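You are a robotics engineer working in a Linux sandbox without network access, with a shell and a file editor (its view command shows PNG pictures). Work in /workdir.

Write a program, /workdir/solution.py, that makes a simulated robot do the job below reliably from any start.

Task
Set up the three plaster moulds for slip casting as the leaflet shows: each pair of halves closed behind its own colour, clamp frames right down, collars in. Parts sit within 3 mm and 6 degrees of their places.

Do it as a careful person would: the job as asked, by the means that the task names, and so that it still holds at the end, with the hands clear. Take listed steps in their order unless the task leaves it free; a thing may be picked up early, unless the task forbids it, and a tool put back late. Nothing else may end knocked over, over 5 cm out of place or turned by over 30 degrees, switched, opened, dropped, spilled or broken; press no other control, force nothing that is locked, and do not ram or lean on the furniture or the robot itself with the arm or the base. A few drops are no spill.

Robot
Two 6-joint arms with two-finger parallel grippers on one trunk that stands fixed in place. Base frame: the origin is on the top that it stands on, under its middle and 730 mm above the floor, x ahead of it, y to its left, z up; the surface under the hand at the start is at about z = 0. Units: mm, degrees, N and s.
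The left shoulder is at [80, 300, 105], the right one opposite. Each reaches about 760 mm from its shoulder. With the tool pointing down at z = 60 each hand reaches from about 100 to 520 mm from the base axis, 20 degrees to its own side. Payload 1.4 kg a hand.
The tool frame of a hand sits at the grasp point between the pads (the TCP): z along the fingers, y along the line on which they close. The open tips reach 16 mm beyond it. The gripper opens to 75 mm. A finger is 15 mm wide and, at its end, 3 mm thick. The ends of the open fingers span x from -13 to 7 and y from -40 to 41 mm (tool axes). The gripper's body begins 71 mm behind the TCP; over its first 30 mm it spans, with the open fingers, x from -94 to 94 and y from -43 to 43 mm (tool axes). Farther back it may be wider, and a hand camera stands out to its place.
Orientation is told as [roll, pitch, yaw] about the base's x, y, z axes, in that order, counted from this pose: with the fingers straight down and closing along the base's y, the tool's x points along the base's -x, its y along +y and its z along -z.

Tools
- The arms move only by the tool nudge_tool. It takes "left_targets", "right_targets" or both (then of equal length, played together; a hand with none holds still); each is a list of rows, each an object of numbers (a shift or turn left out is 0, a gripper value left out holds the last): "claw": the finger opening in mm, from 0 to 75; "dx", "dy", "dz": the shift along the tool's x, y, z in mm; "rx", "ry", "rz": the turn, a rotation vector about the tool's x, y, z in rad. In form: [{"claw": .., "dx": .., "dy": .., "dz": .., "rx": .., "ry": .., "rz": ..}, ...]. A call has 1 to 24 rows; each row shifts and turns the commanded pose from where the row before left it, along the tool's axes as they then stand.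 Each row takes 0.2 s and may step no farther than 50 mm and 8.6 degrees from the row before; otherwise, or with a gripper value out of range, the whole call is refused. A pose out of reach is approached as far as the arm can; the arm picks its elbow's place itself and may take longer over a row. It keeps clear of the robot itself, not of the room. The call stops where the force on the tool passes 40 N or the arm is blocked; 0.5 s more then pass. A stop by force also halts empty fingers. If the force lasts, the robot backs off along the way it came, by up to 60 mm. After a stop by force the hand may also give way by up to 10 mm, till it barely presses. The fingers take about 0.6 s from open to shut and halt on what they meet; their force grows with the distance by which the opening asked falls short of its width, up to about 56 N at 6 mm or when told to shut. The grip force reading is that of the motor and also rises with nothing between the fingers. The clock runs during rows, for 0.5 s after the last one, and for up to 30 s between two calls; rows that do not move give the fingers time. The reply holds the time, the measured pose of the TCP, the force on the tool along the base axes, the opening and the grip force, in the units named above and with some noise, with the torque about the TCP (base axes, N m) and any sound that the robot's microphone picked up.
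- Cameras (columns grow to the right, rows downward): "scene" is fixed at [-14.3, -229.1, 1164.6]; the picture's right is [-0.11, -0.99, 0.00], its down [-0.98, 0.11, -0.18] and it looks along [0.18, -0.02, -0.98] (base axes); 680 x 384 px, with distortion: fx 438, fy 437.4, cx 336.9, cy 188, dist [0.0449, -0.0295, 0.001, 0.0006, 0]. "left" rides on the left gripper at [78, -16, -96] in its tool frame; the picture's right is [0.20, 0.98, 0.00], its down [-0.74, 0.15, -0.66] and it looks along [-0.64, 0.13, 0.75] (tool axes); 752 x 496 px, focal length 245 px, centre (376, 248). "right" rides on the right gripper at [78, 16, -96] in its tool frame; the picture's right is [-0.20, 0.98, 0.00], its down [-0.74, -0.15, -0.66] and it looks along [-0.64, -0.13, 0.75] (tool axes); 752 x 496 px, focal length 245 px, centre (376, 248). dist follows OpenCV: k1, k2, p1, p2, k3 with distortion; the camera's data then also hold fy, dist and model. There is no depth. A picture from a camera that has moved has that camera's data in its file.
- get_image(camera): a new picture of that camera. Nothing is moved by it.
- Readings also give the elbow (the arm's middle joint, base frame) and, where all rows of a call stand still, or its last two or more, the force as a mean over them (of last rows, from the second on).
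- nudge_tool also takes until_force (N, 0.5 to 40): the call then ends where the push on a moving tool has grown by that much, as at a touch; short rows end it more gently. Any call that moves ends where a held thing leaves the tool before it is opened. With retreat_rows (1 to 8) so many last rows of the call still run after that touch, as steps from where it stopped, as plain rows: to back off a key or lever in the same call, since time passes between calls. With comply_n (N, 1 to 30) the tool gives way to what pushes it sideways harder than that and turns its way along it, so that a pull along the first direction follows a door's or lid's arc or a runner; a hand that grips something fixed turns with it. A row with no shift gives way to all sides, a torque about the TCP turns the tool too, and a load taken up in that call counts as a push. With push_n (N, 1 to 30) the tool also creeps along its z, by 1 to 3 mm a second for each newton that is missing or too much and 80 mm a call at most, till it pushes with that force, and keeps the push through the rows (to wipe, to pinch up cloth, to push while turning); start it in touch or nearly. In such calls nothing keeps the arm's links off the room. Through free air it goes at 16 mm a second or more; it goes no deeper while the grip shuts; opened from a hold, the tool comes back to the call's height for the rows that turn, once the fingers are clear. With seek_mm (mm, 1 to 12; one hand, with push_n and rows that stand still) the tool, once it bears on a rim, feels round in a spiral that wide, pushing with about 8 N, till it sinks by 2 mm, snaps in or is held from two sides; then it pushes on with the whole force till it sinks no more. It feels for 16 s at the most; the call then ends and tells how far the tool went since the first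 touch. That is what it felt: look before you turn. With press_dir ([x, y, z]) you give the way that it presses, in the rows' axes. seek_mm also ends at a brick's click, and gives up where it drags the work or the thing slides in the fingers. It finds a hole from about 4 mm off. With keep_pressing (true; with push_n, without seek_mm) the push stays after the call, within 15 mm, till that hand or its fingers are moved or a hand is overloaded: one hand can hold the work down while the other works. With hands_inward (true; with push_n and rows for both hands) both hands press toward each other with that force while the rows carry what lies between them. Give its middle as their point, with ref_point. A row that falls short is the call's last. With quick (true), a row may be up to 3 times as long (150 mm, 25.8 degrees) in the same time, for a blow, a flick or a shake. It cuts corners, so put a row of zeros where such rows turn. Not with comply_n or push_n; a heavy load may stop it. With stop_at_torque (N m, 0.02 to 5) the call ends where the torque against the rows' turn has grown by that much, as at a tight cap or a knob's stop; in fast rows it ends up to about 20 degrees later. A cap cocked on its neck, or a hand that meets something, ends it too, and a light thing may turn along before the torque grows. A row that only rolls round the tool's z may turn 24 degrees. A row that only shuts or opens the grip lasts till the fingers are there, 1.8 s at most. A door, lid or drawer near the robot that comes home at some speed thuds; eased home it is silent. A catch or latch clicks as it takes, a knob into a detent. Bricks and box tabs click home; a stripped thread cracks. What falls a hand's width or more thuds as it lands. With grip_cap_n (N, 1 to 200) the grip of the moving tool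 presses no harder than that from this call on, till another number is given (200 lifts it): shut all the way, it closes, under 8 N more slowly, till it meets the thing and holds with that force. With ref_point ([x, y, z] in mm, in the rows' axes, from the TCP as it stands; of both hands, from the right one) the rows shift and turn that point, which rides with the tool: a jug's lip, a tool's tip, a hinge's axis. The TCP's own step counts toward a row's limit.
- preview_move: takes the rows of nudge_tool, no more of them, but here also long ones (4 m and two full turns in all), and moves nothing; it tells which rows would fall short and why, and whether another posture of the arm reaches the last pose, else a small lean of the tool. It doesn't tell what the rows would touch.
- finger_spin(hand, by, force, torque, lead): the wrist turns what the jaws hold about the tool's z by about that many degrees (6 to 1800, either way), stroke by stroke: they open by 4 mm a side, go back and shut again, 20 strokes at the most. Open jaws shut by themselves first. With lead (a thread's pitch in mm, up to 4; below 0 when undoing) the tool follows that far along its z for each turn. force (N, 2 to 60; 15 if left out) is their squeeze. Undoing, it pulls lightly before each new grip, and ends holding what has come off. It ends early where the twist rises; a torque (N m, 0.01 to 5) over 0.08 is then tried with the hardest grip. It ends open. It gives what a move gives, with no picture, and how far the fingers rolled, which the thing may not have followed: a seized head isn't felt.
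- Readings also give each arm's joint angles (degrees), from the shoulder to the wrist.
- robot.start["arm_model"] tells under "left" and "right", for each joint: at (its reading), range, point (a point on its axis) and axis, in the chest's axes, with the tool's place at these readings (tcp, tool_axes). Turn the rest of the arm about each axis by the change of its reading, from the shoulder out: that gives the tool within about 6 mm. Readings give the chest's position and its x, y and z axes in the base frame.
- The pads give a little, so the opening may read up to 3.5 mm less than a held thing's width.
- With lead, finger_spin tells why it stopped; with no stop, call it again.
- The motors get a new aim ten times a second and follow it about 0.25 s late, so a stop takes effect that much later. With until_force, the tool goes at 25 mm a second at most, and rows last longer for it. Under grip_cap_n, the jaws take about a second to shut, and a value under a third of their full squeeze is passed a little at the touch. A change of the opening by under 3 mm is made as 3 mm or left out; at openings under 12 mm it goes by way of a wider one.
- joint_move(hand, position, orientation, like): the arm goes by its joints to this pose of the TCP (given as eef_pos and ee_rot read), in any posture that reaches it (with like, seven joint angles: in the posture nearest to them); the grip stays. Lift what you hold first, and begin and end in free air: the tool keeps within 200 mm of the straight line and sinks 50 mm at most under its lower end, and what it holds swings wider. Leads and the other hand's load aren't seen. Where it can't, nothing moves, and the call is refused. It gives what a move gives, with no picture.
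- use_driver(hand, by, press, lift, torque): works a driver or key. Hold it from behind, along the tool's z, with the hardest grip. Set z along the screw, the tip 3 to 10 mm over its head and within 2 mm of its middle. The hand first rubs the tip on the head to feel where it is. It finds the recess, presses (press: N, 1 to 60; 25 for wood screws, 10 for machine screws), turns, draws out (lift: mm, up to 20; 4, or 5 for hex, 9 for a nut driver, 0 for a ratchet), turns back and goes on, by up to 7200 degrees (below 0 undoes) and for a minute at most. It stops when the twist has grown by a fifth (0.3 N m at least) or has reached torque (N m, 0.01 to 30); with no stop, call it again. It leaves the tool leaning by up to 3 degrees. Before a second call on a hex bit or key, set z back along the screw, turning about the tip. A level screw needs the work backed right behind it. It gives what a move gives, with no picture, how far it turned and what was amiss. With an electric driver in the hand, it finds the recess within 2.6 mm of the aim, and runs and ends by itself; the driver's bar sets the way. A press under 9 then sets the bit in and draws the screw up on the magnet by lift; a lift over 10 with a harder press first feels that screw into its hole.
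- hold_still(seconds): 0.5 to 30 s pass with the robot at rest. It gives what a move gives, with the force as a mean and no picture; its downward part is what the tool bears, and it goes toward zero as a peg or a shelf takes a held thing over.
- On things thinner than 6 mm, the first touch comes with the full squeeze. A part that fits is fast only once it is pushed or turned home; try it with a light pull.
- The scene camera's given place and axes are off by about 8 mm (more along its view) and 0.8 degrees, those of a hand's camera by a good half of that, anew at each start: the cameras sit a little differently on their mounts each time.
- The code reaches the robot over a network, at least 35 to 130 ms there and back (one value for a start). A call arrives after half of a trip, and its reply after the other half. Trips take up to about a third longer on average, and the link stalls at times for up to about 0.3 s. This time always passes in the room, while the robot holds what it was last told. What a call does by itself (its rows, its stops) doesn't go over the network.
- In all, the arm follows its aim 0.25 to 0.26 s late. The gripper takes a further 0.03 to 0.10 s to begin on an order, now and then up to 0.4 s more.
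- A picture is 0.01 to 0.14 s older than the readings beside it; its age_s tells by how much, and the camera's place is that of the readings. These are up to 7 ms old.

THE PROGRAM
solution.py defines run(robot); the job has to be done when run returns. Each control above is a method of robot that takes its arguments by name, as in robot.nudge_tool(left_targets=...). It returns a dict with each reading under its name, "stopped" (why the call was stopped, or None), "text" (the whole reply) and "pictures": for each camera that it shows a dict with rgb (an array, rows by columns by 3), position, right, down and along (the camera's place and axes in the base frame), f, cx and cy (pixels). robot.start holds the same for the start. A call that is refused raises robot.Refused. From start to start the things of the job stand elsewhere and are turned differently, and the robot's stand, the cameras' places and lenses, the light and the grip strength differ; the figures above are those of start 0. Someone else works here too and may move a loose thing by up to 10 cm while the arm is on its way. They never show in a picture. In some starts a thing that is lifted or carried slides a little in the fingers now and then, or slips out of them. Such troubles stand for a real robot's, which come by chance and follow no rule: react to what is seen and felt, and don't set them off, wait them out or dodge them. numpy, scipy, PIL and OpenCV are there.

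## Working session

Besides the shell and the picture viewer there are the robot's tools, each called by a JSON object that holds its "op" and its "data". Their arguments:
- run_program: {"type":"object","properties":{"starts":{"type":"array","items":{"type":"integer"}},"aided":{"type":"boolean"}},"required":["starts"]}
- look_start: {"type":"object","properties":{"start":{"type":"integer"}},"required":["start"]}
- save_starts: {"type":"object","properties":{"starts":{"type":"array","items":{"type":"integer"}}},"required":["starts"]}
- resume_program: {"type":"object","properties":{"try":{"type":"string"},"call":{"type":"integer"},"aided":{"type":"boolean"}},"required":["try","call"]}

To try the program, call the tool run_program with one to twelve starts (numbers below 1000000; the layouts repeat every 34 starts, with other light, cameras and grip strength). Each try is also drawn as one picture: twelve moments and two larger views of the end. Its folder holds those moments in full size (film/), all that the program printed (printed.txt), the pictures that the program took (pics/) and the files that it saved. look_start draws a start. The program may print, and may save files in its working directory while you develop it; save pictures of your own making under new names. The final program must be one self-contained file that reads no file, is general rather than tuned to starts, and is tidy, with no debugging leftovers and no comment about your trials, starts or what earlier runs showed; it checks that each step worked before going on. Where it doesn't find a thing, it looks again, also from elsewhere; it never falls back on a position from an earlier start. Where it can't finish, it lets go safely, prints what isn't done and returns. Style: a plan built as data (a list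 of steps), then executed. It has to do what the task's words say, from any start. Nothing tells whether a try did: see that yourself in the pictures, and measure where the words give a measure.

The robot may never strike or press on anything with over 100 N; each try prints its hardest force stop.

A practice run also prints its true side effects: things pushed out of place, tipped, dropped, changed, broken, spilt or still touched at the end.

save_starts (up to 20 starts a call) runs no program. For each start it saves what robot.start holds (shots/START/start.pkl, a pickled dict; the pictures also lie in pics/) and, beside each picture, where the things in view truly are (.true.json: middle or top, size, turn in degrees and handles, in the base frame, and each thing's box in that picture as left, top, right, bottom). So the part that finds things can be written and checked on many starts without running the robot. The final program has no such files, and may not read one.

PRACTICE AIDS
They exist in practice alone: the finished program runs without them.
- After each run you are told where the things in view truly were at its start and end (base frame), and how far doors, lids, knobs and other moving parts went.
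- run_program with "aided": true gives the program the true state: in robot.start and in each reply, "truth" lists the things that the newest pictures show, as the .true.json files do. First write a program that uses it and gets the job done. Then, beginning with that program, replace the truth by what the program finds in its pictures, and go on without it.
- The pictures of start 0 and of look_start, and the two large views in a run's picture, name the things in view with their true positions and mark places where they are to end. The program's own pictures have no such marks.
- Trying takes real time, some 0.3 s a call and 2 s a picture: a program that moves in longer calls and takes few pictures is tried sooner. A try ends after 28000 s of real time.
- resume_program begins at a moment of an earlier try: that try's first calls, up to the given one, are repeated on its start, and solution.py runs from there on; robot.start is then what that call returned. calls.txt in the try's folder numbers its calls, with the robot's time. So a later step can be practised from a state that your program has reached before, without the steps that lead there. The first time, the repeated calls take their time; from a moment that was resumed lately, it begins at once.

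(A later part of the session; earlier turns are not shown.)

```bash
cd /workdir && cat src/f_find.py
```

```text
# ---------------------------------------------------------------- finding things

CELL = 4.0
CORNER, EXTENT = np.array([-80.0, -840.0]), np.array([200, 420])
GRID = CORNER + CELL * np.moveaxis(np.indices(EXTENT), 0, -1)


def robot_solids(linkage, q):
    """Solids around an arm's links."""
    points = linkage.chain(q)[0]
    knots = np.vstack([np.linspace(a, b, 4, endpoint=False) for a, b in zip(points, points[1:])] + [points[-1]])
    ball = drum([(22, -38), (42, -14), (42, 14), (22, 38)], 8)
    return [np.vstack([a + ball, b + ball]) for a, b in zip(knots, knots[1:])]


def base_solids(linkage):
    return [linkage.base + drum([(46, 0), (46, 130)]), linkage.base + box((-38, 38), (-102, 102), (0, 5))]


MAST = [drum([(22, z)]) - X * (z - 100) / 4.5 for z in range(100, 500, 50)]
TRUNK = [drum([(52, 0), (52, 40), (36, 115)])] + [np.vstack(pair) for pair in zip(MAST, MAST[1:])]


class View(Picture):
    """A hand camera's picture, with the state that the robot was in."""

    def __init__(self, arm, data, others=()):
        super().__init__(data)
        self.hand, self.linkage, self.mount, self.q, self.lash = arm.hand, arm.linkage, arm.mount, arm.q, arm.lash
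        self.free = ~self.painted(gripper_solids(arm.opening), inv(self.mount), 3)
        for other in others:
            self.free &= ~self.painted(robot_solids(other.linkage, other.q), inv(self.camera), 4)
            self.free &= ~self.painted(gripper_solids(other.opening), inv(self.camera) @ other.linkage.tool(other.q), 12)
        self.unexplained = self.free.copy()
        red, green, blue = np.moveaxis(np.log(self.smooth + 6), 2, 0)
        light = self.smooth.max(2)
        shade = np.clip((250 - light) / 150, 0, 1)
        a, b = green - red + 0.15 * shade, blue - green + 0.22 * shade
        self.colours = {"white": (a > -0.15) & (a < 0.1) & (b > -0.2) & (b < 0.08) & (light > 60),
                        "dark": (a > -0.05) & (a < 0.2) & (b > -0.03) & (b < 0.25) & (light < 125),
                        "orange": (a < -0.38) & (b < -0.5), "red": (a < -0.4) & (b > -0.5) & (a - b < -0.12),
                        "green": (a > 0.03) & (a - b > 0.4), "blue": (a > 0.05) & (b > 0.15) & (a + b > 0.3),
                        "brown": (a < -0.15) & (a > -0.4) & (b < -0.08) & (a - b < 0.08),
                        "wood": (a > -0.32) & (b < -0.2) & (a - b > 0.11)}

    def from_above(self, image, height):
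        """The image as it lies on a level plane, over the grid."""
        back = inv(self.camera)
        plane = np.column_stack([back[:3, 1] * CELL, back[:3, 0] * CELL, apply(back, [*CORNER, height])])
        lens = np.array([[self.f, 0, self.middle[0]], [0, self.f, self.middle[1]], [0, 0, 1]])
        warped = cv2.warpPerspective(image.astype(np.uint8), lens @ plane, tuple(EXTENT[::-1].tolist()),
                                     flags=cv2.INTER_NEAREST | cv2.WARP_INVERSE_MAP)
        return warped * (GRID @ back[2, :2] + back[2, 2] * height + back[2, 3] > 20)

    def likeness(self, shape, fit, hiders=()):
        """How well edges and colours speak for a fit; about 1 for a plain view of the right thing."""
        open_ = self.free.copy()
        for other, seen in hiders:
            if norm(apply(seen, other.centre)) < norm(apply(fit.seen, shape.centre)):
                open_ &= ~self.painted(other.corners, seen)
        body, score = self.painted(shape.corners, fit.seen) & open_, 0.0
        for colour, corners, face in shape.patches:
            if (fit.seen[:3, :3] @ face) @ unit(apply(fit.seen, corners[0])) < -0.15:
                mark = self.painted([corners], fit.seen) & open_
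                score += 16 * ((mark & self.colours[colour]).sum() - 0.35 * mark.sum())
                body &= ~self.painted([corners], fit.seen, 1)
        score += (body & self.colours[shape.colour]).sum() - 0.3 * body.sum()
        if shape.colour == "white":
            score -= 10 * sum((body & self.colours[colour]).sum() for colour in POCKETS)
        size = 42 if shape.colour == "white" else shape.radius
        area = (apply(fit.seen, shape.centre)[2] / self.f) ** 2 / (3 * size ** 2)
        return score * area + (fit.support - 0.5) * fit.length * shape.spacing / (4 * size)


def votes(views, image, height):
    """Over the grid: the share of the views, the near ones first, in which the image is set; and their weight."""
    total = weight = 0
    for view in views:
        nearness = 1 / (1 + (((GRID - view.camera[:2, 3]) ** 2).sum(2) / 280 ** 2) ** 2)
        total = total + nearness * view.from_above(image(view) & view.unexplained, height)
        weight = weight + nearness * view.from_above(view.unexplained, height)
    return (total / (weight + 0.15)).astype(np.float32), weight


def find_board(views):
    """A first guess of the board's pose."""
    share = votes(views, lambda v: v.colours["brown"], BOARD)[0] - votes(views, lambda v: v.colours["wood"], BOARD)[0]
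    size = np.ptp(BOARD_SHAPE.outline[:, :2], axis=0) / CELL
    sums = cv2.blur(share, tuple(size[::-1].astype(int).tolist()), borderType=cv2.BORDER_CONSTANT)
    return pose([*GRID.reshape(-1, 2)[sums.argmax()], 0])


def fit_board(view, seen, doubt):
    """Lays the board over the brown in a picture, then onto its edges."""
    rows, columns = np.nonzero(view.free[::9, ::9] & (view.colours["brown"] | view.colours["wood"])[::9, ::9])
    rays, signs = view.rays(9.0 * np.column_stack([columns, rows])), view.colours["brown"][9 * rows, 9 * columns] - 0.5
    chance, stiffness, half = np.random.default_rng(0), np.linalg.inv(doubt), BOARD_SHAPE.outline.max(0)[:2]

    def worth(step):
        back = inv(stepped(seen, step))
        ways = rays @ back[:3, :3].T
        hits = back[:2, 3] + ways[:, :2] * (back[2, 3] - BOARD) / np.maximum(-ways[:, 2:], 1e-6)
        return signs @ np.clip(0.5 + (half - np.abs(hits)).min(1) / 8, 0, 1) - step @ stiffness @ step / 2

    middle, scatter = np.zeros(6), doubt
    for _ in range(7):
        best = np.array(sorted(chance.multivariate_normal(middle, scatter, 120), key=worth)[-15:])
        middle, scatter = best.mean(0), 0.8 * np.cov(best.T) + 0.2 * scatter
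    return fit_shape(view, BOARD_SHAPE, stepped(seen, middle), (seen, stiffness / 2), reaches=(6, 4, 3, 2, 2))


def in_front(view, shape, place, things):
    """Those of the things that may hide a part of the shape, with their poses in the camera."""
    back = inv(view.camera)
    aim = apply(back @ place, shape.centre)
    hiders = []
    for thing in things:
        other = apply(back, thing.centre)
        gap = norm(other - aim * np.clip(other @ aim / (aim @ aim), 0, 1))
        if thing.shape is not BOARD_SHAPE and not thing.absent and gap < shape.radius + thing.shape.radius:
            hiders.append((thing.shape, back @ thing.pose))
    return hiders


def resting(shape, up, yaw, anchor=None):
    """The pose of a shape that rests on the plane z = 0, one of its axes up and its anchor over the origin."""
    turn = rot(Z * yaw) @ aligning(up, Z)
    middle = turn @ (shape.centre if anchor is None else anchor)
    return pose([-middle[0], -middle[1], -(shape.outline @ turn[2]).min()], turn)


def on_board(board, points):
    """How far inside the board's outline the points lie."""
    return (BOARD_SHAPE.outline.max(0)[:2] - np.abs(apply(inv(board), points)[..., :2])).min(-1)


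def grounds(board, spot):
    """The planes that a thing may rest on at a spot: the board, the table, or the slope across the board's edge."""
    depth = on_board(board, spot)
    planes = [pose([*spot[:2], BOARD * (depth > -10)])]
    if -40 < depth < 10:
        inward = np.array([on_board(board, spot + way) - depth for way in (X, Y, Z)])
        planes.append(pose([*spot[:2], min(BOARD, BOARD + 0.2 * depth)], rot(np.cross(unit(inward), Z) * 0.2)))
    return planes


def clearest(views, spot, radius):
    """The views in the order of how well they show a place."""
    def worth(view):
        there = apply(inv(view.camera), spot + drum([(radius, -10), (radius, 20)], 8))
        return (view.shows(view.pixels(there)) & (there[:, 2] > 20)).mean() ** 3 / max(180, norm(there.mean(0))) \
            * (norm(there.mean(0)) < 520)
    return sorted((view for view in views if worth(view) > 1 / 1400), key=worth, reverse=True)


@dataclass
class Guess:
    shape: Shape
    pose: np.ndarray
    doubt: np.ndarray
    scores: list = field(default_factory=list)

    def weigh(self, view, things):
        """Fits the guess to one more view."""
        seen, axes = inv(view.camera) @ self.pose, in_axes(view.camera)
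        own, hiders = axes @ self.doubt @ axes.T, in_front(view, self.shape, self.pose, things)
        blur = spread(2 + norm(seen[:3, 3]) / 100, 1.5)
        fit = track(view, self.shape, seen, own + blur, hiders)
        self.scores.append(view.likeness(self.shape, fit, hiders))
        if fit.support > 0.5:
            gain = own @ np.linalg.inv(np.eye(6) + fit.info @ (own + blur))
            self.pose = stepped(self.pose, axes.T @ gain @ (fit.pull - fit.info @ offset(fit.seen, seen)))
            self.doubt = axes.T @ (own - gain @ fit.info @ own) @ axes

    @property
    def score(self):
        lowest = apply(self.pose, self.shape.outline)[:, 2].min()
        return sum(self.scores) / (len(self.scores) + 0.5) - max(0, abs(lowest - BOARD / 2) - 9) / 20

    def overlaps(self, things):
        inner = apply(self.pose, self.shape.centre + 0.6 * (self.shape.outline - self.shape.centre))
        return any((apply(inv(t.pose), inner) @ planes[:, :3].T + planes[:, 3]).max(1).min() < -3
                   for t in things if not t.absent and t.shape is not BOARD_SHAPE for planes in t.shape.planes)


def identify(everything, spot, colour, shapes, board, things):
    """The likeliest thing at a spot where a colour shows: every way to lie is tried, the best in several views."""
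    views = clearest(everything, spot, 35)
    doubt, tried = spread((7, 7, 5), 3 if BED_SHAPE in shapes else 6), []
    for view in views[:2]:
        back, near, starts = inv(view.camera), in_front(view, FOOT_SHAPE, pose(spot), things), []
        reach = 4 + 26 * view.f / max(100, apply(back, spot)[2])
        for shape, ground in itertools.product(shapes, grounds(board, spot)[:1 if BED_SHAPE in shapes else 2]):
            anchor = next((corners.mean(0) for name, corners, _ in shape.patches if name == colour), None)
            for up in shape.ups[:1 if anchor is not None else None]:
                span = 360 / len(shape.twins) if up[2] > 0.99 else 360
                tries = [view.slide(shape, back @ ground @ resting(shape, up, yaw * DEG, anchor), reach, near)
                         for yaw in np.arange(0, span, 4 if shape is BED_SHAPE else 12)]
                scores = np.array([score for score, _ in tries])
                peaks = np.flatnonzero((scores >= np.roll(scores, 1)) & (scores >= np.roll(scores, -1)))
                for rank, i in enumerate(peaks[np.argsort(-scores[peaks])][:3]):
                    head_start = 0.1 * (rank == 0 and up[2] > 0.99)
                    starts.append((scores[i] + head_start, Guess(shape, view.camera @ tries[i][1], doubt)))
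        for _, guess in sorted(starts, key=lambda start: -start[0])[:16]:
            guess.weigh(view, things)
            tried.append(guess)
    for count in (8, 3):
        tried = sorted((g for g in tried if not g.overlaps(things)), key=lambda g: -g.score)[:count]
        if tried:
            views = clearest(everything, apply(tried[0].pose, tried[0].shape.centre), 35)[:5]
        for guess in tried:
            guess.scores, guess.doubt = [], doubt / 2
            for view in views:
                guess.weigh(view, things)
    return sorted(tried, key=lambda g: -g.score)


# What gives a thing away: a colour at a height, the size of its blot, the least share of the views, and the shapes.
CLUES = [("green", 24, 7, 0.1, [BED_SHAPE]), ("blue", 24, 7, 0.1, [BED_SHAPE]),
         *((colour, HEIGHTS[colour] + 6, 7, 0.07, [shape]) for colour, shape in HALF_SHAPES.items()),
         ("white", 24, 12, 0.25, [FOOT_SHAPE, *HALF_SHAPES.values()]),
         ("orange", 17, 20, 0.08, [FRAME_SHAPE]), ("dark", 22, 11, 0.25, [COLLAR_SHAPE])]
WANTED = {BED_SHAPE: 1, FOOT_SHAPE: 3, FRAME_SHAPE: 3, COLLAR_SHAPE: 3, **dict.fromkeys(HALF_SHAPES.values(), 2)}
SURE, POSSIBLE = 0.55, 0.4


class Sight:
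    """Takes pictures, finds things in them and keeps the world up to date."""

    def __init__(self, robot, world):
        self.robot, self.world = robot, world
        self.board = self.leaflet = None
        self.cloth = np.zeros(EXTENT, np.float32)
        self.fixtures = TRUNK + [solid for arm in world.arms for solid in base_solids(arm.linkage)]

    def snap(self, arm):
        view = View(arm, self.robot.get_image(camera=arm.hand)["pictures"][arm.hand],
                    [other for other in self.world.arms if other is not arm])
        view.camera = self.world.camera(view)
        note_view(view)  #DEV
        return view

    def settle(self, views):
        """Finds the board and the leaflet, and by the board the errors of the arms."""
        world = self.world
        self.board = world.add(BOARD_SHAPE, find_board(views), spread((25, 25, 0.1), (0.05, 0.05, 2)))
        for view in views:
            world.advance(view)
            seen, _, doubt = world.sight(view, self.board)
            fit = fit_board(view, seen, doubt)
            if fit.support > 0.5 and fit.length > 20:
                world.observe(view, self.board, fit)
        for view in views:
            self.follow(view)
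        guess = Guess(LEAFLET_SHAPE, self.board.pose @ pose(175 * X), spread((12, 25, 3), (0.3, 3, 1)))
        for view in clearest(views, apply(guess.pose, LEAFLET_SHAPE.centre), 60)[:8]:
            guess.weigh(view, [])
        self.leaflet = world.add(LEAFLET_SHAPE, guess.pose, spread(1, 0.1))

    def follow(self, view, first=(), hiders=()):
        """Fits the known things to a view; gives the fits of those that should show in it."""
        world, fits = self.world, {}
        world.advance(view)
        view.camera = world.camera(view)
        for thing in sorted(world.things, key=lambda t: (t not in first, t.shape.radius < 100,
                                                         norm(t.centre - view.camera[:3, 3]))):
            if thing.absent or thing is self.leaflet or norm(thing.centre - view.camera[:3, 3]) > 380 + thing.shape.radius:
                continue
            seen, _, doubt = world.sight(view, thing)
            near = [*in_front(view, thing.shape, thing.pose, set(world.things) - {thing}), *hiders]
            if view.edges(thing.shape, seen, near)[3].sum() < 25:
                continue
            fits[thing] = fit = track(view, thing.shape, seen, doubt, near)
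            if fit.support > 0.6:
                world.observe(view, thing, fit)
                view.camera, thing.misses = world.camera(view), 0
            elif fit.support < 0.35 and fit.length * thing.shape.spacing > 4 * thing.shape.radius:
                thing.misses += 1
        log_view(view, fits, hiders)  #DEV
        return fits

    def seeds(self, views, colour, height, size, least):
        """Spots where the views agree on a colour that no known thing accounts for, the clearest first."""
        share = cv2.GaussianBlur(votes(views, lambda v: v.colours[colour], height)[0], (0, 0), size / CELL)
        peaks = (share == cv2.dilate(share, np.ones((11, 11), np.uint8))) & (share > least)
        spots = np.column_stack([GRID[peaks], np.full(peaks.sum(), height)])[np.argsort(-share[peaks])]
        behind = apply(inv(self.leaflet.pose), spots)
        return spots[(spots[:, 0] > -45) & (spots[:, 0] < 640) & (on_board(self.board.pose, spots) > -260)
                     & ((behind[:, 0] < -5) | (np.abs(behind[:, 1]) > 235))]

    def account(self, views, things):
        for view in views:
            back = inv(view.camera)
            view.unexplained = view.free & ~view.painted(
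                self.fixtures + [apply(t.pose, corners) for t in things for corners in t.shape.corners
                                 if t is not self.board and not t.absent], back, 3)

    def discover(self, views, wanted):
        """Guesses for the things that are wanted (a count for each shape), the surest first."""
        found = []
        for *clue, shapes in CLUES:
            shapes, tried = [shape for shape in shapes if wanted.get(shape)], []
            for _ in range(24 if len(shapes) > 1 else 9):
                if all(sum(g.shape is shape and g.score > SURE for g in found) >= wanted[shape] for shape in shapes):
                    break
                things = self.world.things + [Thing(guess.shape, guess.pose, None) for guess in found]
                self.account(views, things)
                spot = next((s for s in self.seeds(views, *clue) if all(norm(s - t) > 20 for t in tried)), None)
                if spot is None:
                    break
                best = identify(views, spot, clue[0], shapes, self.board.pose, things)[:1]
                if best and best[0].score > (POSSIBLE if clue[0] not in POCKETS else SURE):
                    found += best
                else:
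                    tried.append(spot)
        return sorted(found, key=lambda g: -g.score)

    def missing(self):
        counts = {shape: count - sum(t.shape is shape and not t.lost for t in self.world.things)
                  for shape, count in WANTED.items()}
        return {shape: count for shape, count in counts.items() if count}

    def seat(self, shape, place):
        """The pose and its doubt; a thing that lies level on the board or on the table is set down on it."""
        up = max(shape.ups, key=lambda axis: place[2, :3] @ axis)
        level = pose(place[:3, 3], aligning(place[:3, :3] @ up, Z) @ place[:3, :3])
        corners = apply(level, shape.outline)
        lowest = corners[:, 2].min()
        depths = on_board(self.board.pose, corners[corners[:, 2] < lowest + 1])
        if angle(place[:3, :3] @ up, Z) * shape.radius < 4.5 + 2 * (shape is COLLAR_SHAPE) and (
                depths.mean() > 6 or depths.max() < -3):
            ground = BOARD * (depths.mean() > 0)
            if abs(lowest - ground) < 8:
                return shifted(level, (ground - lowest) * Z), spread((6, 6, 0.4), (0.3, 0.3, 3))
        return place, spread((6, 6, 5), 3)

    def take_stock(self, views, lenient=True):
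        """Looks for what is missing in the views, and enters what it finds in the world."""
        world, found = self.world, []
        for guess in self.discover(views, self.missing()):
            if guess.shape in self.missing() and (lenient or guess.score > SURE):
                lost = [thing for thing in world.things if thing.lost and thing.shape is guess.shape]
                found.append(min(lost, key=lambda t: norm(t.pose[:3, 3] - guess.pose[:3, 3])) if lost
                             else world.add(guess.shape, guess.pose, guess.doubt))
                world.put(found[-1], guess.pose, guess.doubt)
        for _ in range(2 if found else 0):
            for thing in found:
                world.put(thing, *self.seat(thing.shape, thing.pose))
            for view in views:
                self.follow(view)

    def clutter(self, views):
        """Over the grid, the height of the red cloth that lies about, carved from its outlines."""
        self.account(views, self.world.things)
        blots = {}
        for view in views:
            red = view.colours["red"] & view.unexplained
            warm = cv2.morphologyEx((red | view.colours["orange"] & view.unexplained).astype(np.uint8),
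                                    cv2.MORPH_CLOSE, np.ones((7, 7), np.uint8))
            count, labels = cv2.connectedComponents(warm)
            blots[view] = np.zeros_like(warm)
            for label in np.flatnonzero(np.bincount(labels[red], minlength=count) > 400):
                cv2.fillConvexPoly(blots[view], cv2.convexHull(np.argwhere((labels == label) & red)[:, ::-1]), 1)
        heights = np.zeros(EXTENT, np.float32)
        for height in range(10, 170, 10):
            share, weight = votes(views, lambda v: blots[v] > 0, height)
            heights[(share * (weight + 0.15) > 0.7 * weight) & (weight > 0.15) & (heights == height - 10)] = height
        heights = cv2.morphologyEx(heights, cv2.MORPH_OPEN, disc(3))
        count, labels = cv2.connectedComponents((heights > 0).astype(np.uint8))
        heap = (np.bincount(labels[heights > 70], minlength=count) > 60)[labels] & (heights > 0)
        return heap * np.minimum(heights, 30 + 2.5 * CELL * cv2.distanceTransform(heap.astype(np.uint8), cv2.DIST_L2, 5))
```

```bash
cd /workdir && cat src/g_plan.py
```

```text
# ---------------------------------------------------------------- grips, obstacles and routes

BITE = np.array([0, 0, 10.0])     # the point between the fingertips that a grip is aimed by (tool axes)
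SLACK = 15                        # how much wider than the thing the fingers open


def surface(solids, spacing):
    """Points that cover the surfaces of convex solids."""
    points = []
    for corners in solids:
        for a, b, c in corners[ConvexHull(corners).simplices]:
            count = math.ceil(2 * max(norm(a - b), norm(a - c), norm(b - c)) / spacing)
            i, j = np.triu_indices(count + 1)
            points.append(a + np.outer(i / count, b - a) + np.outer(1 - j / count, c - a))
    points = np.vstack([*solids, *points])
    firsts = np.unique(np.round(points / spacing), axis=0, return_index=True)[1]
    return np.unique(np.vstack([*solids, points[firsts]]), axis=0)


@functools.cache
def hand_points(opening):
    """Points on the fingers, the gripper's body, its motor and its camera (tool axes)."""
    solids = gripper_solids(opening)
    body = [box((-88, 11), (-48, 48), (-106, -68)), box((8, 93), (-30, 30), (-125, -81)),
            drum([(36, -215), (36, -106)], 8) - 45 * X]
    return np.vstack([surface(solids[0:10:5], 5), surface(solids[1:5] + solids[6:10], 13), surface(body, 20)])


@functools.cache
def shape_points(shape):
    return surface(shape.corners, 9)


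@dataclass(eq=False)
class Grip:
    pose: np.ndarray          # the tool in the thing's axes
    width: float
    cost: float


def grip_at(point, lean, flip, width, cost=0.0):
    """The fingers close along the thing's y; the hand leans from its z toward its x."""
    turn = turns(1, lean * DEG) @ TOOL_DOWN @ turns(2, flip * math.pi)
    return Grip(pose(np.asarray(point, float) - turn @ BITE, turn), width, cost)


@functools.cache
def grips(shape):
    if shape in HALF_SHAPES.values():
        height, found = shape.outline[:, 2].max(), []
        step = height - SHOULDER
        for lean, flip in itertools.product(range(-130, 131, 10), (0, 1)):
            if abs(lean) <= 50:
                found += [grip_at((x, 0, step - 8), lean, flip, 56, cost) for x, cost in ((-14, 0), (-19, 0.2))]
            if abs(lean) >= 40:
                found.append(grip_at((-14 + 3 * np.sign(lean), 0, step - 9), lean, flip, 56, 0.1))
            if 50 <= abs(lean) <= 60:
                found.append(grip_at((-12.5 + np.sign(lean), 0, height - 10), lean, flip, 50, 0.6))
        return found
    width, heights = {FOOT_SHAPE: (56, (15, 18)), FRAME_SHAPE: (58, (9.5, 13)), COLLAR_SHAPE: (42, (17, 20))}[shape]
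    return [grip_at((0, 0, height + abs(lean) / 12), lean, 0, width, cost)
            for lean in range(-40, 41, 10) for height, cost in zip(heights, (0, 0.8))]


def overhang(grip, shape, below):
    """How far the fingers stand out over a half's parting face, below some height."""
    points = apply(grip.pose, hand_points(grip.width))
    return points[points[:, 2] < below, 0].max(initial=-99)


def raster(solids, step, heights):
    """Raises a height map to the tops of convex solids."""
    for corners in solids:
        planes = ConvexHull(corners).equations
        low = np.maximum((corners.min(0)[:2] - CORNER) // step, 0).astype(int)
        high = np.minimum((corners.max(0)[:2] - CORNER) // step + 2, heights.shape).astype(int)
        if (high > low).all():
            cells = CORNER + step * (low + np.moveaxis(np.indices(high - low), 0, -1))
            slope = np.where(np.abs(planes[:, 2]) < 1e-4, 1e-4, planes[:, 2])
            levels = -(cells @ planes[:, :2].T + planes[:, 3] - 0.5) / slope
            top, bottom = levels[..., slope > 0].min(-1), levels[..., slope < 0].max(-1)
            patch = heights[low[0]:high[0], low[1]:high[1]]
            np.maximum(patch, np.where(top >= bottom, top, 0), out=patch)
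    return heights


class Terrain:
    """Height maps of what the hand has to keep clear of, each with a wider margin than the one before."""
    STEP, MARGINS, COSTS = 2.0, (2, 6, 12), (np.inf, 3.0, 0.6, 0.0)

    def __init__(self, sight, without=(), resting_arm=None):
        def heights(solids):
            return raster(solids, self.STEP, np.zeros(EXTENT * int(CELL / self.STEP), np.float32))

        def placed(things):
            return [apply(thing.pose, corners) for thing in things for corners in thing.shape.corners]

        things = [thing for thing in sight.world.things if thing not in without and not thing.absent]
        floors = [thing for thing in things if thing.shape in (BOARD_SHAPE, BED_SHAPE)]
        self.floor = heights(placed(floors) + [base_solids(arm.linkage)[1] for arm in sight.world.arms])
        self.parts = heights(placed(set(things) - set(floors) - {sight.leaflet}))
        fixed = placed([sight.leaflet]) + TRUNK + [base_solids(arm.linkage)[0] for arm in sight.world.arms]
        if resting_arm:
            fixed += robot_solids(resting_arm.linkage, resting_arm.q)
            fixed.append(apply(sight.world.tool(resting_arm), box((-95, 95), (-65, 65), (-130, 16))))
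        fixed = grown(heights(fixed), 4)
        cloth = cv2.resize(sight.cloth, self.floor.shape[::-1], interpolation=cv2.INTER_NEAREST)
        self.maps = []
        for margin in self.MARGINS:
            solid = np.maximum(grown(np.maximum(self.parts, fixed), margin // 2), grown(cloth, min(6, 2 * margin - 12)))
            self.maps.append(np.maximum(grown(self.floor, 1) + 0.5 + margin / 8, solid + margin * (solid > 0)))
        self.wide = grown(self.maps[0], 18)

    def at(self, heights, points):
        cells = np.clip((points[..., :2] - CORNER) / self.STEP + 0.5, 0, np.array(heights.shape) - 1).astype(int)
        return heights[cells[..., 0], cells[..., 1]]

    def cost(self, tools, points):
        """For each pose of the tool, the cost of how near the points (tool axes) come to anything."""
        there = points @ tools[:, :3, :3].transpose(0, 2, 1) + tools[:, None, :3, 3]
        return np.take(self.COSTS, sum((there[..., 2] > self.at(heights, there)).all(1) for heights in self.maps))

    def spares_arm(self, linkage, postures):
        """Whether the forearm stays clear in each posture."""
        points = linkage.chain(postures)[0]
        there = np.linspace(points[:, 1], points[:, 2], 7, axis=1)
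        return (there[..., 2] - 38 > self.at(self.wide, there)).all(1)


def grown(heights, cells):
    return cv2.dilate(heights, disc(cells)) if cells >= 0 else cv2.erode(heights, disc(-cells))


def upward(tools):
    """The way that comes nearest to straight up and still runs along the pads."""
    closing = tools[..., :3, 1]
    return unit(Z - closing * closing[..., 2:])


def raised(tools, by):
    higher = tools.copy()
    higher[..., :3, 3] += upward(tools) * by
    return higher


HAND_BOUNDS = np.vstack([box((-92, -45, 7), (-63, 63), (-72, 16)), box((100,), (-25, 0, 25), (-85,))])


def crowding(arm, tools):
    """The cost of poses that come close to the arm's own stand, or to poses that did not work out."""
    x, y, z = np.moveaxis(HAND_BOUNDS @ tools[:, :3, :3].transpose(0, 2, 1) + tools[:, None, :3, 3]
                          - arm.linkage.base, -1, 0)
    cost = 4.0 * ((np.hypot(x, y) < 75) & (z < 170) | (np.abs(x) < 50) & (np.abs(y) < 115) & (z < 65)).any(1)
    for tool, penalty in arm.shunned:
        alike = (tools[:, :3, :3] * tool[:3, :3]).sum((1, 2)) > 1 + 2 * math.cos(13 * DEG)
        cost += np.where(alike & (np.linalg.norm(tools[:, :3, 3] - tool[:3, 3], axis=1) < 15), penalty, 0)
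    return cost


def reach_cost(world, arm, tools, rise):
    """How awkward it is for an arm to take these poses and to rise from them."""
    offsets, _, stand = world.errors[arm.hand][:3]
    back = pose(arm.linkage.base) @ inv(stepped(pose(arm.linkage.base), stand))
    low, high = (arm.linkage.solve(back @ t) - offsets for t in (tools, raised(tools, rise)))
    room = np.minimum(arm.linkage.room(low), arm.linkage.room(high) + 2 * DEG) / DEG
    with np.errstate(invalid="ignore"):
        cost = (1 + tools[..., 2, 2]) * 5 + np.maximum(0, 12 - room) / 6 + np.maximum(0, 2 - low[..., 2] / (20 * DEG))
        return np.where(room > 4, cost + crowding(arm, tools), np.inf)


@dataclass
class Move:
    """One pick and the placement that follows it."""
    arm: Arm
    grip: Grip
    twin: np.ndarray          # which of the thing's like sides the grip is counted from
    pick: np.ndarray          # the tool in the thing's axes as the fingers close
    goal: np.ndarray          # where the thing ends, counted from that side
    final: bool
    cost: float


class Router:
    """Finds the cheapest chain of grips that takes a thing to a goal, setting it down on the way if need be."""
    RELAY = 4.0
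    SLANTS = (0, -10, 10, -20, 20)     # the fingers may meet a far thing askew; it turns as they close

    def __init__(self, sight, thing):
        self.sight, self.world, self.thing, self.shape = sight, sight.world, thing, thing.shape
        self.terrain, self.grips = Terrain(sight, [thing]), grips(thing.shape)
        self.twins = thing.shape.twins[::2 if len(thing.shape.twins) > 4 else 1]
        self.sides = self.twins[:, None] @ np.array([grip.pose for grip in self.grips])
        self.rise = 30 + self.shape.radius / 2
        slants = [pose(BITE) @ pose(turn=turns(0, slant * DEG)) @ pose(-BITE) for slant in self.SLANTS]
        self.picks = np.concatenate([self.sides @ slant for slant in slants])
        points = apply(thing.pose, shape_points(thing.shape))
        sunk = np.clip((self.terrain.at(self.terrain.floor, points) - points[:, 2]).max() - 0.5, 0, 8)
        self.first = self.costs(shifted(thing.pose, sunk * Z), self.terrain, self.picks)
        self.first += np.repeat(np.abs(self.SLANTS) / 4, len(self.twins))[:, None]
        self.stops = None

    def reach(self, places, sides):
        """Costs by place, arm, side and grip, as far as the arms' reach goes."""
        tools = places[:, None, None] @ sides
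        own = np.array([grip.cost for grip in self.grips])
        costs = np.full((len(places), 2) + sides.shape[:2], np.inf)
        for i, arm in enumerate(self.world.arms):
            near = (tools[..., 2, 2] < -0.45) & (np.linalg.norm(tools[..., :3, 3] - arm.linkage.base, axis=-1) < 640)
            costs[:, i][near] = reach_cost(self.world, arm, tools[near], self.rise)
        return costs + own / 2

    def costs(self, place, terrain, sides=None):
        """Costs by arm, side and grip of holding the thing at a place."""
        sides = self.sides if sides is None else sides
        costs = self.reach(place[None], sides)[0]
        for g in np.flatnonzero(np.isfinite(costs).any((0, 1))):
            tools, points = place @ sides[:, g], hand_points(self.grips[g].width + SLACK)
            costs[:, :, g] += np.maximum(terrain.cost(tools, points), terrain.cost(raised(tools, 25), points))
        for i, arm in enumerate(self.world.arms):
            open_ = np.isfinite(costs[i])
            postures = np.nan_to_num(arm.linkage.solve(place @ sides[open_]))
            costs[i][open_] += np.where(terrain.spares_arm(arm.linkage, postures), 0, np.inf)
        return costs

    def lay_out_stops(self):
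        """Poses in which the thing could be set down on free, level ground."""
        terrain, board = self.terrain, self.sight.board.pose
        spots = np.column_stack([GRID[::7, ::7].reshape(-1, 2), np.zeros(GRID[::7, ::7].size // 2)])
        depth, size = on_board(board, spots), self.shape.radius
        spots[:, 2] = BOARD * (depth > 0)
        free = terrain.at(grown(np.maximum(terrain.floor, terrain.maps[0] - 2), int(size / 2) + 6), spots) < spots[:, 2] + 1.5
        spots = spots[free & (np.abs(depth) > size) & (depth > -130) & (spots[:, 0] > 90)]
        ups = self.shape.ups[:1]
        if self.shape in HALF_SHAPES.values():
            ups += [up for up in self.shape.ups[1:] if self.thing.pose[2, :3] @ up > 0.7]
        turned = [resting(self.shape, up, yaw * DEG) for up in ups for yaw in range(0, 360 // len(self.twins), 20)]
        self.stops = np.array([shifted(place, spot) for spot in spots for place in turned]).reshape(-1, 4, 4)
        self.detours = np.linalg.norm(self.stops[:, :2, 3] - self.thing.pose[:2, 3], axis=1) / 1000
        self.table = self.reach(self.stops, self.sides).min(2).reshape(len(self.stops), -1)
        for first in range(len(turned)):
            tools = turned[first] @ self.sides[0]
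            low = [(hand_points(g.width) @ t[2, :3]).min() + t[2, 3] < 0.8 for g, t in zip(self.grips, tools)]
            self.table[first::len(turned), np.tile(low, 2)] = np.inf
        self.checked = {}

    def route(self, goal, last):
        """The first move of the cheapest chain; last holds the costs of ending at the goal."""
        start, end = self.first.min(1).ravel(), last.min(1).ravel()
        if not (np.isfinite(start).any() and np.isfinite(end).any()):
            return None
        chain, cost = [int((start + end).argmin())], (start + end).min()
        if cost > start.min() + end.min() + self.RELAY:
            if self.stops is None:
                self.lay_out_stops()
            chain, cost = self.search(start, end)
        if not np.isfinite(cost):
            return None
        i, g = divmod(chain[0], len(self.grips))
        place, costs = (goal, last) if len(chain) == 1 else (self.stops[chain[1]], self.checked[chain[1]])
        side = self.first[i, :, g].argmin()
        return Move(self.world.arms[i], self.grips[g], self.twins[side % len(self.twins)], self.picks[side, g],
                    place @ self.twins[costs[i, :, g].argmin()], len(chain) == 1, float(cost))

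    def refuge(self, move):
        """The nearest good place to set the thing down from the grip of a move; None if there is none."""
        self.lay_out_stops()
        i, g = self.world.arms.index(move.arm), self.grips.index(move.grip)
        estimates, best = self.table[:, i * len(self.grips) + g] + 3 * self.detours, (np.inf, None)
        for stop in np.argsort(estimates)[:40]:
            if estimates[stop] >= best[0]:
                break
            costs = self.costs(self.stops[stop], self.terrain)[i, :, g] + 3 * self.detours[stop]
            if costs.min() < best[0]:
                best = costs.min(), self.stops[stop] @ self.twins[costs.argmin()]
        return best[1]

    def search(self, start, end):
        """The cheapest chain of grips and stops; a stop is checked for obstacles once a chain passes it."""
        while True:
            holds, rests = [start], []
            for _ in range(3 if len(self.stops) else 0):
                rests.append((holds[-1] + self.table).min(1) + self.detours + self.RELAY)
                holds.append((rests[-1][:, None] + self.table).min(0))
            totals = np.array(holds) + end
            count, grip = np.unravel_index(totals.argmin(), totals.shape)
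            chain = [int(grip)]
            for level in reversed(range(count)):
                stop = int((rests[level] + self.table[:, chain[0]]).argmin())
                chain = [int((holds[level] + self.table[stop]).argmin()), stop] + chain
            fresh = set(chain[1::2]) - set(self.checked)
            if not fresh or not np.isfinite(totals.min()):
                return chain, totals.min()
            for stop in fresh:
                self.checked[stop] = self.costs(self.stops[stop], self.terrain)
                self.table[stop] = self.checked[stop].min(1).ravel()


def aloft(linkage, q, height, inward=1.0):
    """A posture like q, but with the hand at least so high; it leans outward as far as that needs."""
    tool, swing = linkage.tool(q), turns(2, q[0])
    place = tool[:3, 3] + Z * max(0, height - tool[2, 3])
    out = (place - linkage.base) @ swing[:, 0]
    tries = [pose(place - swing[:, 0] * (out - min(out, max(170, out * inward)) + nearer),
                  rot(-swing[:, 1] * lean * DEG) @ tool[:3, :3])
             for nearer in (0, 40, 80, 130) for lean in (0, 5, 10, 15, 20, 25, 30, 40)]
    postures = linkage.solve(np.array(tries))
    return postures[np.argmax(linkage.room(postures) > 3 * DEG)]


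def transit(world, terrain, arm, goal, points, lowest=0):
    """Postures that lead to the goal posture, as low as is safe for the points (tool axes); None if there are none."""
    linkage, error = arm.linkage, inv(arm.linkage.tool(arm.link)) @ world.tool(arm)
    best = np.inf, None
    heights = [height for height in (0, 70, 95, 120, 145, 170, 200, 230, 270) if height >= lowest]
    for inward, height in itertools.product((1.0, 0.6), heights):
        path = [aloft(linkage, q, height, inward) for q in (arm.link, goal) if height] + [goal]
        if inward < 1:
            path = [aloft(linkage, arm.link, height), *path[:-1], aloft(linkage, goal, height), goal]
        knots = [arm.link, *path]
        postures = np.vstack([np.linspace(a, b, 2 + int(np.abs(b - a).max() / (3 * DEG))) for a, b in zip(knots, knots[1:])])
        if (linkage.room(postures) > 0).all() and terrain.spares_arm(linkage, postures).all():
            tools = linkage.tool(postures) @ error
            ends = np.minimum(*(np.linalg.norm(tools[:, :3, 3] - tools[i, :3, 3], axis=1) for i in (0, -1)))
            tools[:, 2, 3] -= np.clip(ends / 4 - 2, -2, 12)
            costs = terrain.cost(tools, points)
            cost = np.where(ends < 25, np.minimum(costs, 0.1 * np.isfinite(costs) + 2 * np.isinf(costs)), costs).max()
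            if cost < best[0]:
                best = cost, path
            if cost <= 0.1:
                break
    return best[1]


def lookout(linkage, swing, out, height, lean, roll):
    """A posture high over the table; swing and roll count toward the arm's own side."""
    side = np.sign(linkage.base[1])
    turn = turns(2, side * swing * DEG)
    q = linkage.solve(pose(linkage.base + turn @ (out, 0, height), turn @ turns(1, -lean * DEG) @ TOOL_DOWN))
    return np.r_[q[:5], side * roll * DEG]


def viewpoints(world, terrain, spot, count, arms):
    """Arms and postures from which a hand camera sees a spot well, each from another side."""
    options = []
    for arm in arms:
        family = np.array([lookout(arm.linkage, swing, out, *level, roll) for swing, out, level, roll in itertools.product(
            range(-105, 106, 15), (170, 230, 290, 350, 410), ((200, 14), (160, 8), (160, 25)), range(-110, 111, 55))])
        family = family[arm.linkage.room(family) > 3 * DEG]
        tools = arm.linkage.tool(family + world.errors[arm.hand][0])
        rays = spot - (tools @ arm.mount)[:, :3, 3]
        own = (rays[:, None] @ tools[:, :3, :3])[:, 0]
        good = (np.abs(np.arctan2(-own[:, 0], own[:, 2]) - 21 * DEG) < 9 * DEG) & (np.abs(own[:, 1]) < 0.4 * own[:, 2])
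        if good.any():
            good[good] = (terrain.cost(tools[good] - 15 * np.outer(np.eye(4)[2], np.eye(4)[3]), hand_points(75)) == 0) \
                & terrain.spares_arm(arm.linkage, family[good])
        options += [(arm, q, ray) for q, ray in zip(family[good], rays[good])]
    chosen = []
    while options and len(chosen) < count:
        options.sort(key=lambda o: norm(o[2]) - 250 * min([angle(o[2], c[2]) for c in chosen] + [0.7]))
        chosen.append(options.pop(0))
    return [(arm, q) for arm, q, _ in chosen]
```

```bash
cd /workdir && for s in 119 112; do echo "#### $s"; grep "==" runs/016_start$s/log.txt | cut -c1-200; done; cat sg.sh lg.sh
```

```text
#### 119
== SCENE missing []
== DO foot of the red mould left True 0.00 [281. 398.  20.] 0
== TROUBLE the foot is not where it was
== LOST foot [281. 398.  20.]
== SCENE missing []
== DO foot of the red mould left True 0.00 [242. 433.  21.] 0
== RESULT foot of the red mould [0.7 -0.3 -1.0 0.4 0.1 0.2] []
== DO foot of the blue mould left True 0.30 [202. 610.  19.] 10
== RESULT foot of the blue mould [-0.2 -0.6 -1.2 0.6 0.2 -0.2] []
== DO foot of the green mould right False 4.90 [ 375. -269.   11.] 0
== DO foot of the green mould left True 0.00 [232. -31.  21.] 0
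== RESULT foot of the green mould [0.6 -0.7 -0.9 0.0 0.1 0.0] []
== DO left half of the red mould left True 0.00 [155. 424.  23.] 0
== RESULT left half of the red mould [0.7 -0.4 0.6 0.5 0.3 0.7] []
== DO left half of the green mould left True 0.20 [346. 494.  39.] 0
== RESULT left half of the green mould [-0.8 -0.6 -0.5 0.2 0.8 0.1] []
== DO left half of the blue mould left True 0.30 [346. 552.  44.] 10
== RESULT left half of the blue mould [-1.2 -0.9 -0.5 0.1 1.2 0.3] []
== DO right half of the red mould right True 0.30 [332. -37.  32.] 10
== RESULT right half of the red mould [0.7 0.5 1.4 0.8 1.4 1.1] ['[0.9 -0.4 0.4 0.2 0.2 0.6]']
== DO right half of the blue mould right False 4.80 [ 89. -25.  35.] 20
== DO right half of the blue mould left True 0.00 [255.   2.  44.] 0
== RESULT right half of the blue mould [-0.4 0.8 0.2 1.7 0.3 1.2] ['[-0.9 -0.8 0.0 0.2 0.0 -0.2]']
== DO right half of the green mould right False 11.90 [ 188. -249.   16.] 90
== shun left [ 111. -139.   22.]
== DO right half of the green mould right False 7.10 [ 115. -139.   14.] 50
== SLID [-1.9 0.0 -3.2 -0.3 -1.6 0.6]
== DO right half of the green mould left True 0.00 [257.   3.  38.] 0
== RESULT right half of the green mould [0.1 1.3 -0.9 3.0 -0.3 1.3] ['[-2.4 -0.5 -0.1 0.3 0.0 -0.2]']
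== DO frame of the red mould right True 1.20 [ 245. -145.   16.] 20
== SLID [0.2 0.5 -0.0 -0.9 3.1 -0.4]
== SLID [-2.2 0.4 2.4 -0.2 -5.7 0.1]
== RESULT frame of the red mould [1.9 0.3 -0.4 3.7 0.0 0.9] ['[1.1 -1.1 0.4 0.1 0.4 1.0]', '[2.4 0.6 0.3 0.1 0.1 1.1]']
== TROUBLE the frame of the red mould does not sit right
== DO frame of the red mould left True 0.90 [212. 111.  69.] 10
== SLID [-1.3 0.6 -0.9 -1.7 -8.9 -0.9]
== RESULT frame of the red mould [0.7 0.4 -0.3 0.3 0.5 1.0] ['[0.6 1.4 0.5 0.5 0.3 0.9]', '[1.5 1.1 0.4 0.4 0.1 1.2]']
== DO frame of the blue mould left True 2.80 [451. -38.  16.] 30
== RESULT frame of the blue mould [-0.8 -0.7 -1.7 3.0 0.5 -0.6] ['[-1.7 0.2 0.1 0.4 0.3 -0.5]', '[0.1 -0.0 0.2 0.5 0.0 -0.2]']
== DO frame of the green mould right False 4.40 [ 451. -134.   16.] 0
== DO frame of the green mould left True 0.50 [369. -58.  17.] 10
== RESULT frame of the green mould [-2.1 -0.9 -0.4 -1.1 -0.7 0.2] ['[-3.2 1.4 0.1 0.7 0.1 -0.1]', '[-2.1 1.7 0.6 1.0 0.5 1.1]']
== DO collar of the green mould left True 0.30 [447. 402.  22.] 10
== RESULT collar of the green mould [-0.4 0.5 0.3 0.8 0.2 0.0] ['[-1.9 0.6 0.1 0.7 0.1 0.2]', '[-1.3 0.7 0.5 0.9 0.5 0.5]', '[-0.3 -0.2 -0.3 0.3 0.3 0.2]']
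== DO collar of the red mould left True 0.30 [447. 477.  23.] 10
== RESULT collar of the red mould [1.8 0.6 1.3 -0.0 -0.1 0.0] ['[0.4 1.3 0.5 0.6 0.2 1.5]', '[1.2 0.6 0.4 0.5 0.1 1.2]', '[-0.5 -0.2 -0.5 0.1 0.9 1.0]']
== DO collar of the blue mould left True 1.20 [456. 579.  22.] 20
== RESULT collar of the blue mould [-0.3 -0.7 0.2 1.0 -0.0 -0.0] ['[-2.0 0.1 0.1 0.5 0.1 -0.1]', '[-0.3 0.5 0.2 0.7 -0.2 -0.3]', '[-0.9 1.7 -0.2 -0.1 0.7 -0.6]']
== END cpu 259.55
#### 112
== SCENE missing []
== DO foot of the green mould left True 0.00 [253. 388.  20.] 0
== TROUBLE the foot does not go in
== PUT AWAY [116.  56.   0.]
== DO foot of the blue mould right True 0.00 [118.  53.  12.] 0
== RESULT foot of the blue mould [0.6 0.9 -1.2 0.2 0.1 -0.1] []
== DO foot of the green mould right True 0.00 [ 343. -445.   12.] 0
== RESULT foot of the green mould [0.4 0.1 -0.7 0.2 0.0 0.1] []
== DO foot of the red mould left True 0.30 [311. 235.  20.] 10
== TROUBLE the foot is not where it was
== LOST foot [311. 235.  20.]
== SCENE missing []
== DO foot of the red mould left True 0.30 [250. 217.  20.] 10
== RESULT foot of the red mould [0.4 0.4 -1.0 0.4 -0.6 -0.1] []
== DO left half of the red mould left True 0.60 [158. 149.  28.] 10
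== RESULT left half of the red mould [0.4 0.1 0.8 0.1 0.1 -0.8] []
== DO left half of the blue mould right True 1.10 [ 224. -225.   44.] 0
== RESULT left half of the blue mould [1.5 1.1 0.6 0.1 0.3 0.3] []
== DO left half of the green mould left True 1.10 [305. 300.  39.] 0
== RESULT left half of the green mould [-0.1 0.7 0.9 0.1 0.0 0.0] []
== DO right half of the green mould right True 1.30 [ 365. -240.   39.] 20
== RESULT right half of the green mould [-0.3 1.2 0.7 0.3 -0.6 0.4] ['[-0.8 1.2 0.5 0.2 -0.1 -0.1]']
== DO right half of the red mould right True 7.90 [ 163. -378.   30.] 10
== SLID [0.6 -0.3 -2.4 2.9 -1.3 -3.5]
== SLID [1.7 0.6 -0.7 1.1 -0.6 -0.9]
== SLID [-2.9 0.1 1.7 0.2 -1.1 1.3]
== TROUBLE the red half does not slide home
== PUT AWAY [394. -98.   9.]
== DO right half of the red mould right True 3.80 [ 394. -114.   32.] 10
== RESULT right half of the red mould [1.6 0.1 0.4 0.3 0.4 -1.0] ['[-1.9 0.2 0.6 0.1 -0.2 -3.5]']
== DO right half of the blue mould left False 13.50 [564. 341.  15.] 110
== DO right half of the blue mould left False 8.60 [425. 477.  14.] 50
== DO right half of the blue mould left True 1.60 [340. 476.  35.] 10
== RESULT right half of the blue mould [1.0 1.0 1.1 -0.1 0.1 0.2] ['[0.8 1.1 -0.2 0.4 0.0 0.3]']
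== DO frame of the green mould right True 0.30 [ 451. -243.   16.] 10
== RESULT frame of the green mould [-0.3 1.1 -0.5 0.2 -0.9 0.7] ['[0.1 0.9 0.2 0.3 0.1 0.2]', '[1.1 0.9 -0.1 0.1 -0.7 0.8]']
== DO frame of the blue mould right True 0.70 [ 450. -338.   17.] 10
== RESULT frame of the blue mould [1.5 1.4 -1.0 0.6 -1.5 0.7] ['[1.2 1.3 -0.2 0.4 0.0 0.9]', '[2.1 0.9 -0.1 0.1 -0.6 0.9]']
== DO frame of the red mould right True 0.90 [ 248. -331.   17.] 10
== TROUBLE the frame does not go in
== PUT AWAY [ 396. -112.    9.]
== DO frame of the red mould right True 1.20 [ 398. -115.   17.] 10
== TROUBLE the frame does not go in
== PUT AWAY [ 396. -112.    9.]
== DO frame of the red mould right True 1.80 [ 399. -112.   17.] 20
== TROUBLE the frame does not go in
== PUT AWAY [ 424. -112.    9.]
== DO frame of the red mould right True 2.80 [ 423. -111.   17.] 10
== SLID [-2.9 -0.4 -2.3 -0.2 -0.8 0.1]
== SLID [0.4 0.1 0.4 -0.3 -0.6 -0.3]
== RESULT frame of the red mould [-0.9 2.4 -3.1 2.9 -3.2 -4.8] ['[-2.4 1.0 -0.1 0.7 -0.1 -5.2]', '[-0.1 0.3 0.0 0.3 -0.3 -2.7]']
== TROUBLE the frame of the red mould does not sit right
== DO frame of the red mould left True 1.90 [362. -23.  67.] 20
== RESULT frame of the red mould [1.5 1.5 -3.8 0.1 0.6 -3.5] ['[0.1 -1.1 -0.1 0.6 -0.1 -3.3]', '[1.2 -1.6 -0.1 0.3 -0.2 -3.3]']
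== TROUBLE the frame of the red mould does not sit right
== DO frame of the red mould left True 1.80 [359. -23.  66.] 20
== RESULT frame of the red mould [1.8 0.1 -2.9 0.4 -0.2 -3.9] ['[0.3 -2.2 -0.2 0.5 -0.0 -3.7]', '[1.7 -2.7 -0.1 0.2 -0.2 -3.9]']
== TROUBLE the frame of the red mould does not sit right
== DO frame of the red mould left True 2.60 [359. -22.  67.] 20
== RESULT frame of the red mould [1.3 -1.2 -0.2 0.8 0.8 -3.9] ['[0.9 -2.0 -0.2 0.4 0.0 -4.2]', '[1.4 -2.4 -0.2 0.1 -0.2 -4.2]']
== DO collar of the red mould left True 1.20 [435. 384.  22.] 20
== RESULT collar of the red mould [0.8 -1.6 2.2 0.1 0.1 -0.0] ['[0.5 -0.9 -0.2 0.4 0.1 -4.1]', '[1.4 -1.8 -0.1 0.1 -0.2 -4.4]', '[1.1 -0.6 -0.2 0.6 0.4 -4.6]']
== TROUBLE the collar of the red mould does not sit right
== DO collar of the blue mould left True 1.20 [441. 157.  22.] 20
== RESULT collar of the blue mould [1.9 1.6 1.3 0.2 -0.1 0.0] ['[1.2 0.5 0.0 0.2 0.3 0.6]', '[2.1 1.7 -0.3 0.4 -0.2 0.6]', '[1.3 2.3 -1.1 -0.1 -0.1 0.8]']
== DO collar of the green mould left True 1.20 [450. 275.  22.] 20
== RESULT collar of the green mould [0.1 0.6 1.7 0.4 -0.4 0.0] ['[0.4 1.0 0.1 0.5 -0.3 1.7]', '[1.4 0.8 -0.2 0.4 -0.5 0.5]', '[0.8 1.4 0.3 0.6 0.4 0.6]']
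== DO collar of the red mould left True 4.20 [359. -20.  88.] 20
== RESULT collar of the red mould [-1.1 -0.9 1.3 -0.1 -0.0 -0.0] ['[-1.0 -0.3 -0.2 0.3 -0.1 -3.3]', '[0.8 -1.7 -0.2 0.1 -0.2 -3.9]', '[-0.2 0.1 -0.6 0.7 0.4 -3.9]']
== END cpu 302.39
#!/bin/bash
# sg.sh run pattern k [maxlines]: the placement ending with the k-th line matching pattern
f=$(ls -d /workdir/runs/$1*)/log.txt
e=$(grep -n "== .*$2" $f | sed -n "$3p" | cut -d: -f1)
s=$(head -$e $f | grep -n "^travel" | tail -1 | cut -d: -f1)
sed -n "$s,${e}p" $f | awk '/^steer/{sub(/^steer/,"S");st=$0;next} /drive/{match($0,/F \[[^]]*\]/);F=substr($0,RSTART,RLENGTH); if($0~/stopped|reach/)F=F" STOP"; next} /^look/{print $2,st,F,ld;st="";ld="";next} /^load/{ld="L"$2;next} /^confirm|^travel/{next} {print "   "$0}' | sed -e 's/  */ /g' -e 's/\[ /[/g' -e 's/0\. /0 /g' -e 's/-0\.0/0/g' -e 's/\b0\.0\b/0/g' | cut -c1-130 | head -${4:-40}
#!/bin/bash
# lg.sh run a b [regex-to-drop]
sed -n "$2,$3p" /workdir/runs/$1*/log.txt | grep -v "${4:-^confirm\|^load}" | sed -e 's/  */ /g' -e 's/\[ /[/g' -e 's/ behind.*h \[[-0-9 ]*\]//' -e 's/0\. /0 /g' -e 's/np.float64//' -e 's/array//g' | cut -c1-${5:-200}
```

```bash
cd /workdir && ls runs/016_start119 && cat runs/016_start119/printed.txt | head -20; grep -n "==" runs/016_start102/log.txt | cut -c1-160 | head -30
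```

```text
calls.txt
film
film.png
log.pkl
log.txt
pics
printed.txt
solution.py
All three moulds are set up.
25:== SCENE missing []
26:== DO foot of the red mould right True 0.70 [ 177. -658.   17.] 10
48:== SLID [-0.7 0.1 2.0 -0.1 -3.0 -0.0]
136:== RESULT foot of the red mould [1.0 0.6 0.1 -0.2 0.6 0.0] []
137:== DO foot of the blue mould left True 1.50 [177. 160.  19.] 10
161:== SLID [0.0 0.0 2.2 -0.3 -2.2 -0.1]
190:== RESULT foot of the blue mould [0.0 -0.7 -1.0 0.2 0.2 -0.2] []
191:== DO foot of the green mould right True 1.70 [105. -33.  16.] 10
192:== TROUBLE there is no free way
194:== DO foot of the green mould right True 1.70 [105. -33.  16.] 10
197:== TROUBLE the left arm was stopped: out of reach
199:== DO foot of the green mould right True 1.70 [105. -33.  16.] 10
202:== TROUBLE the left arm was stopped: out of reach
204:== DO foot of the green mould right True 1.70 [105. -33.  16.] 10
207:== TROUBLE the left arm was stopped: out of reach
209:== DO foot of the green mould right True 1.70 [105. -33.  16.] 10
212:== TROUBLE the left arm was stopped: out of reach
214:== DO foot of the green mould right True 1.70 [105. -33.  16.] 10
217:== TROUBLE the left arm was stopped: out of reach
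219:== DO foot of the green mould right True 1.70 [105. -33.  16.] 10
222:== TROUBLE the left arm was stopped: out of reach
226:== END cpu 95.14
```

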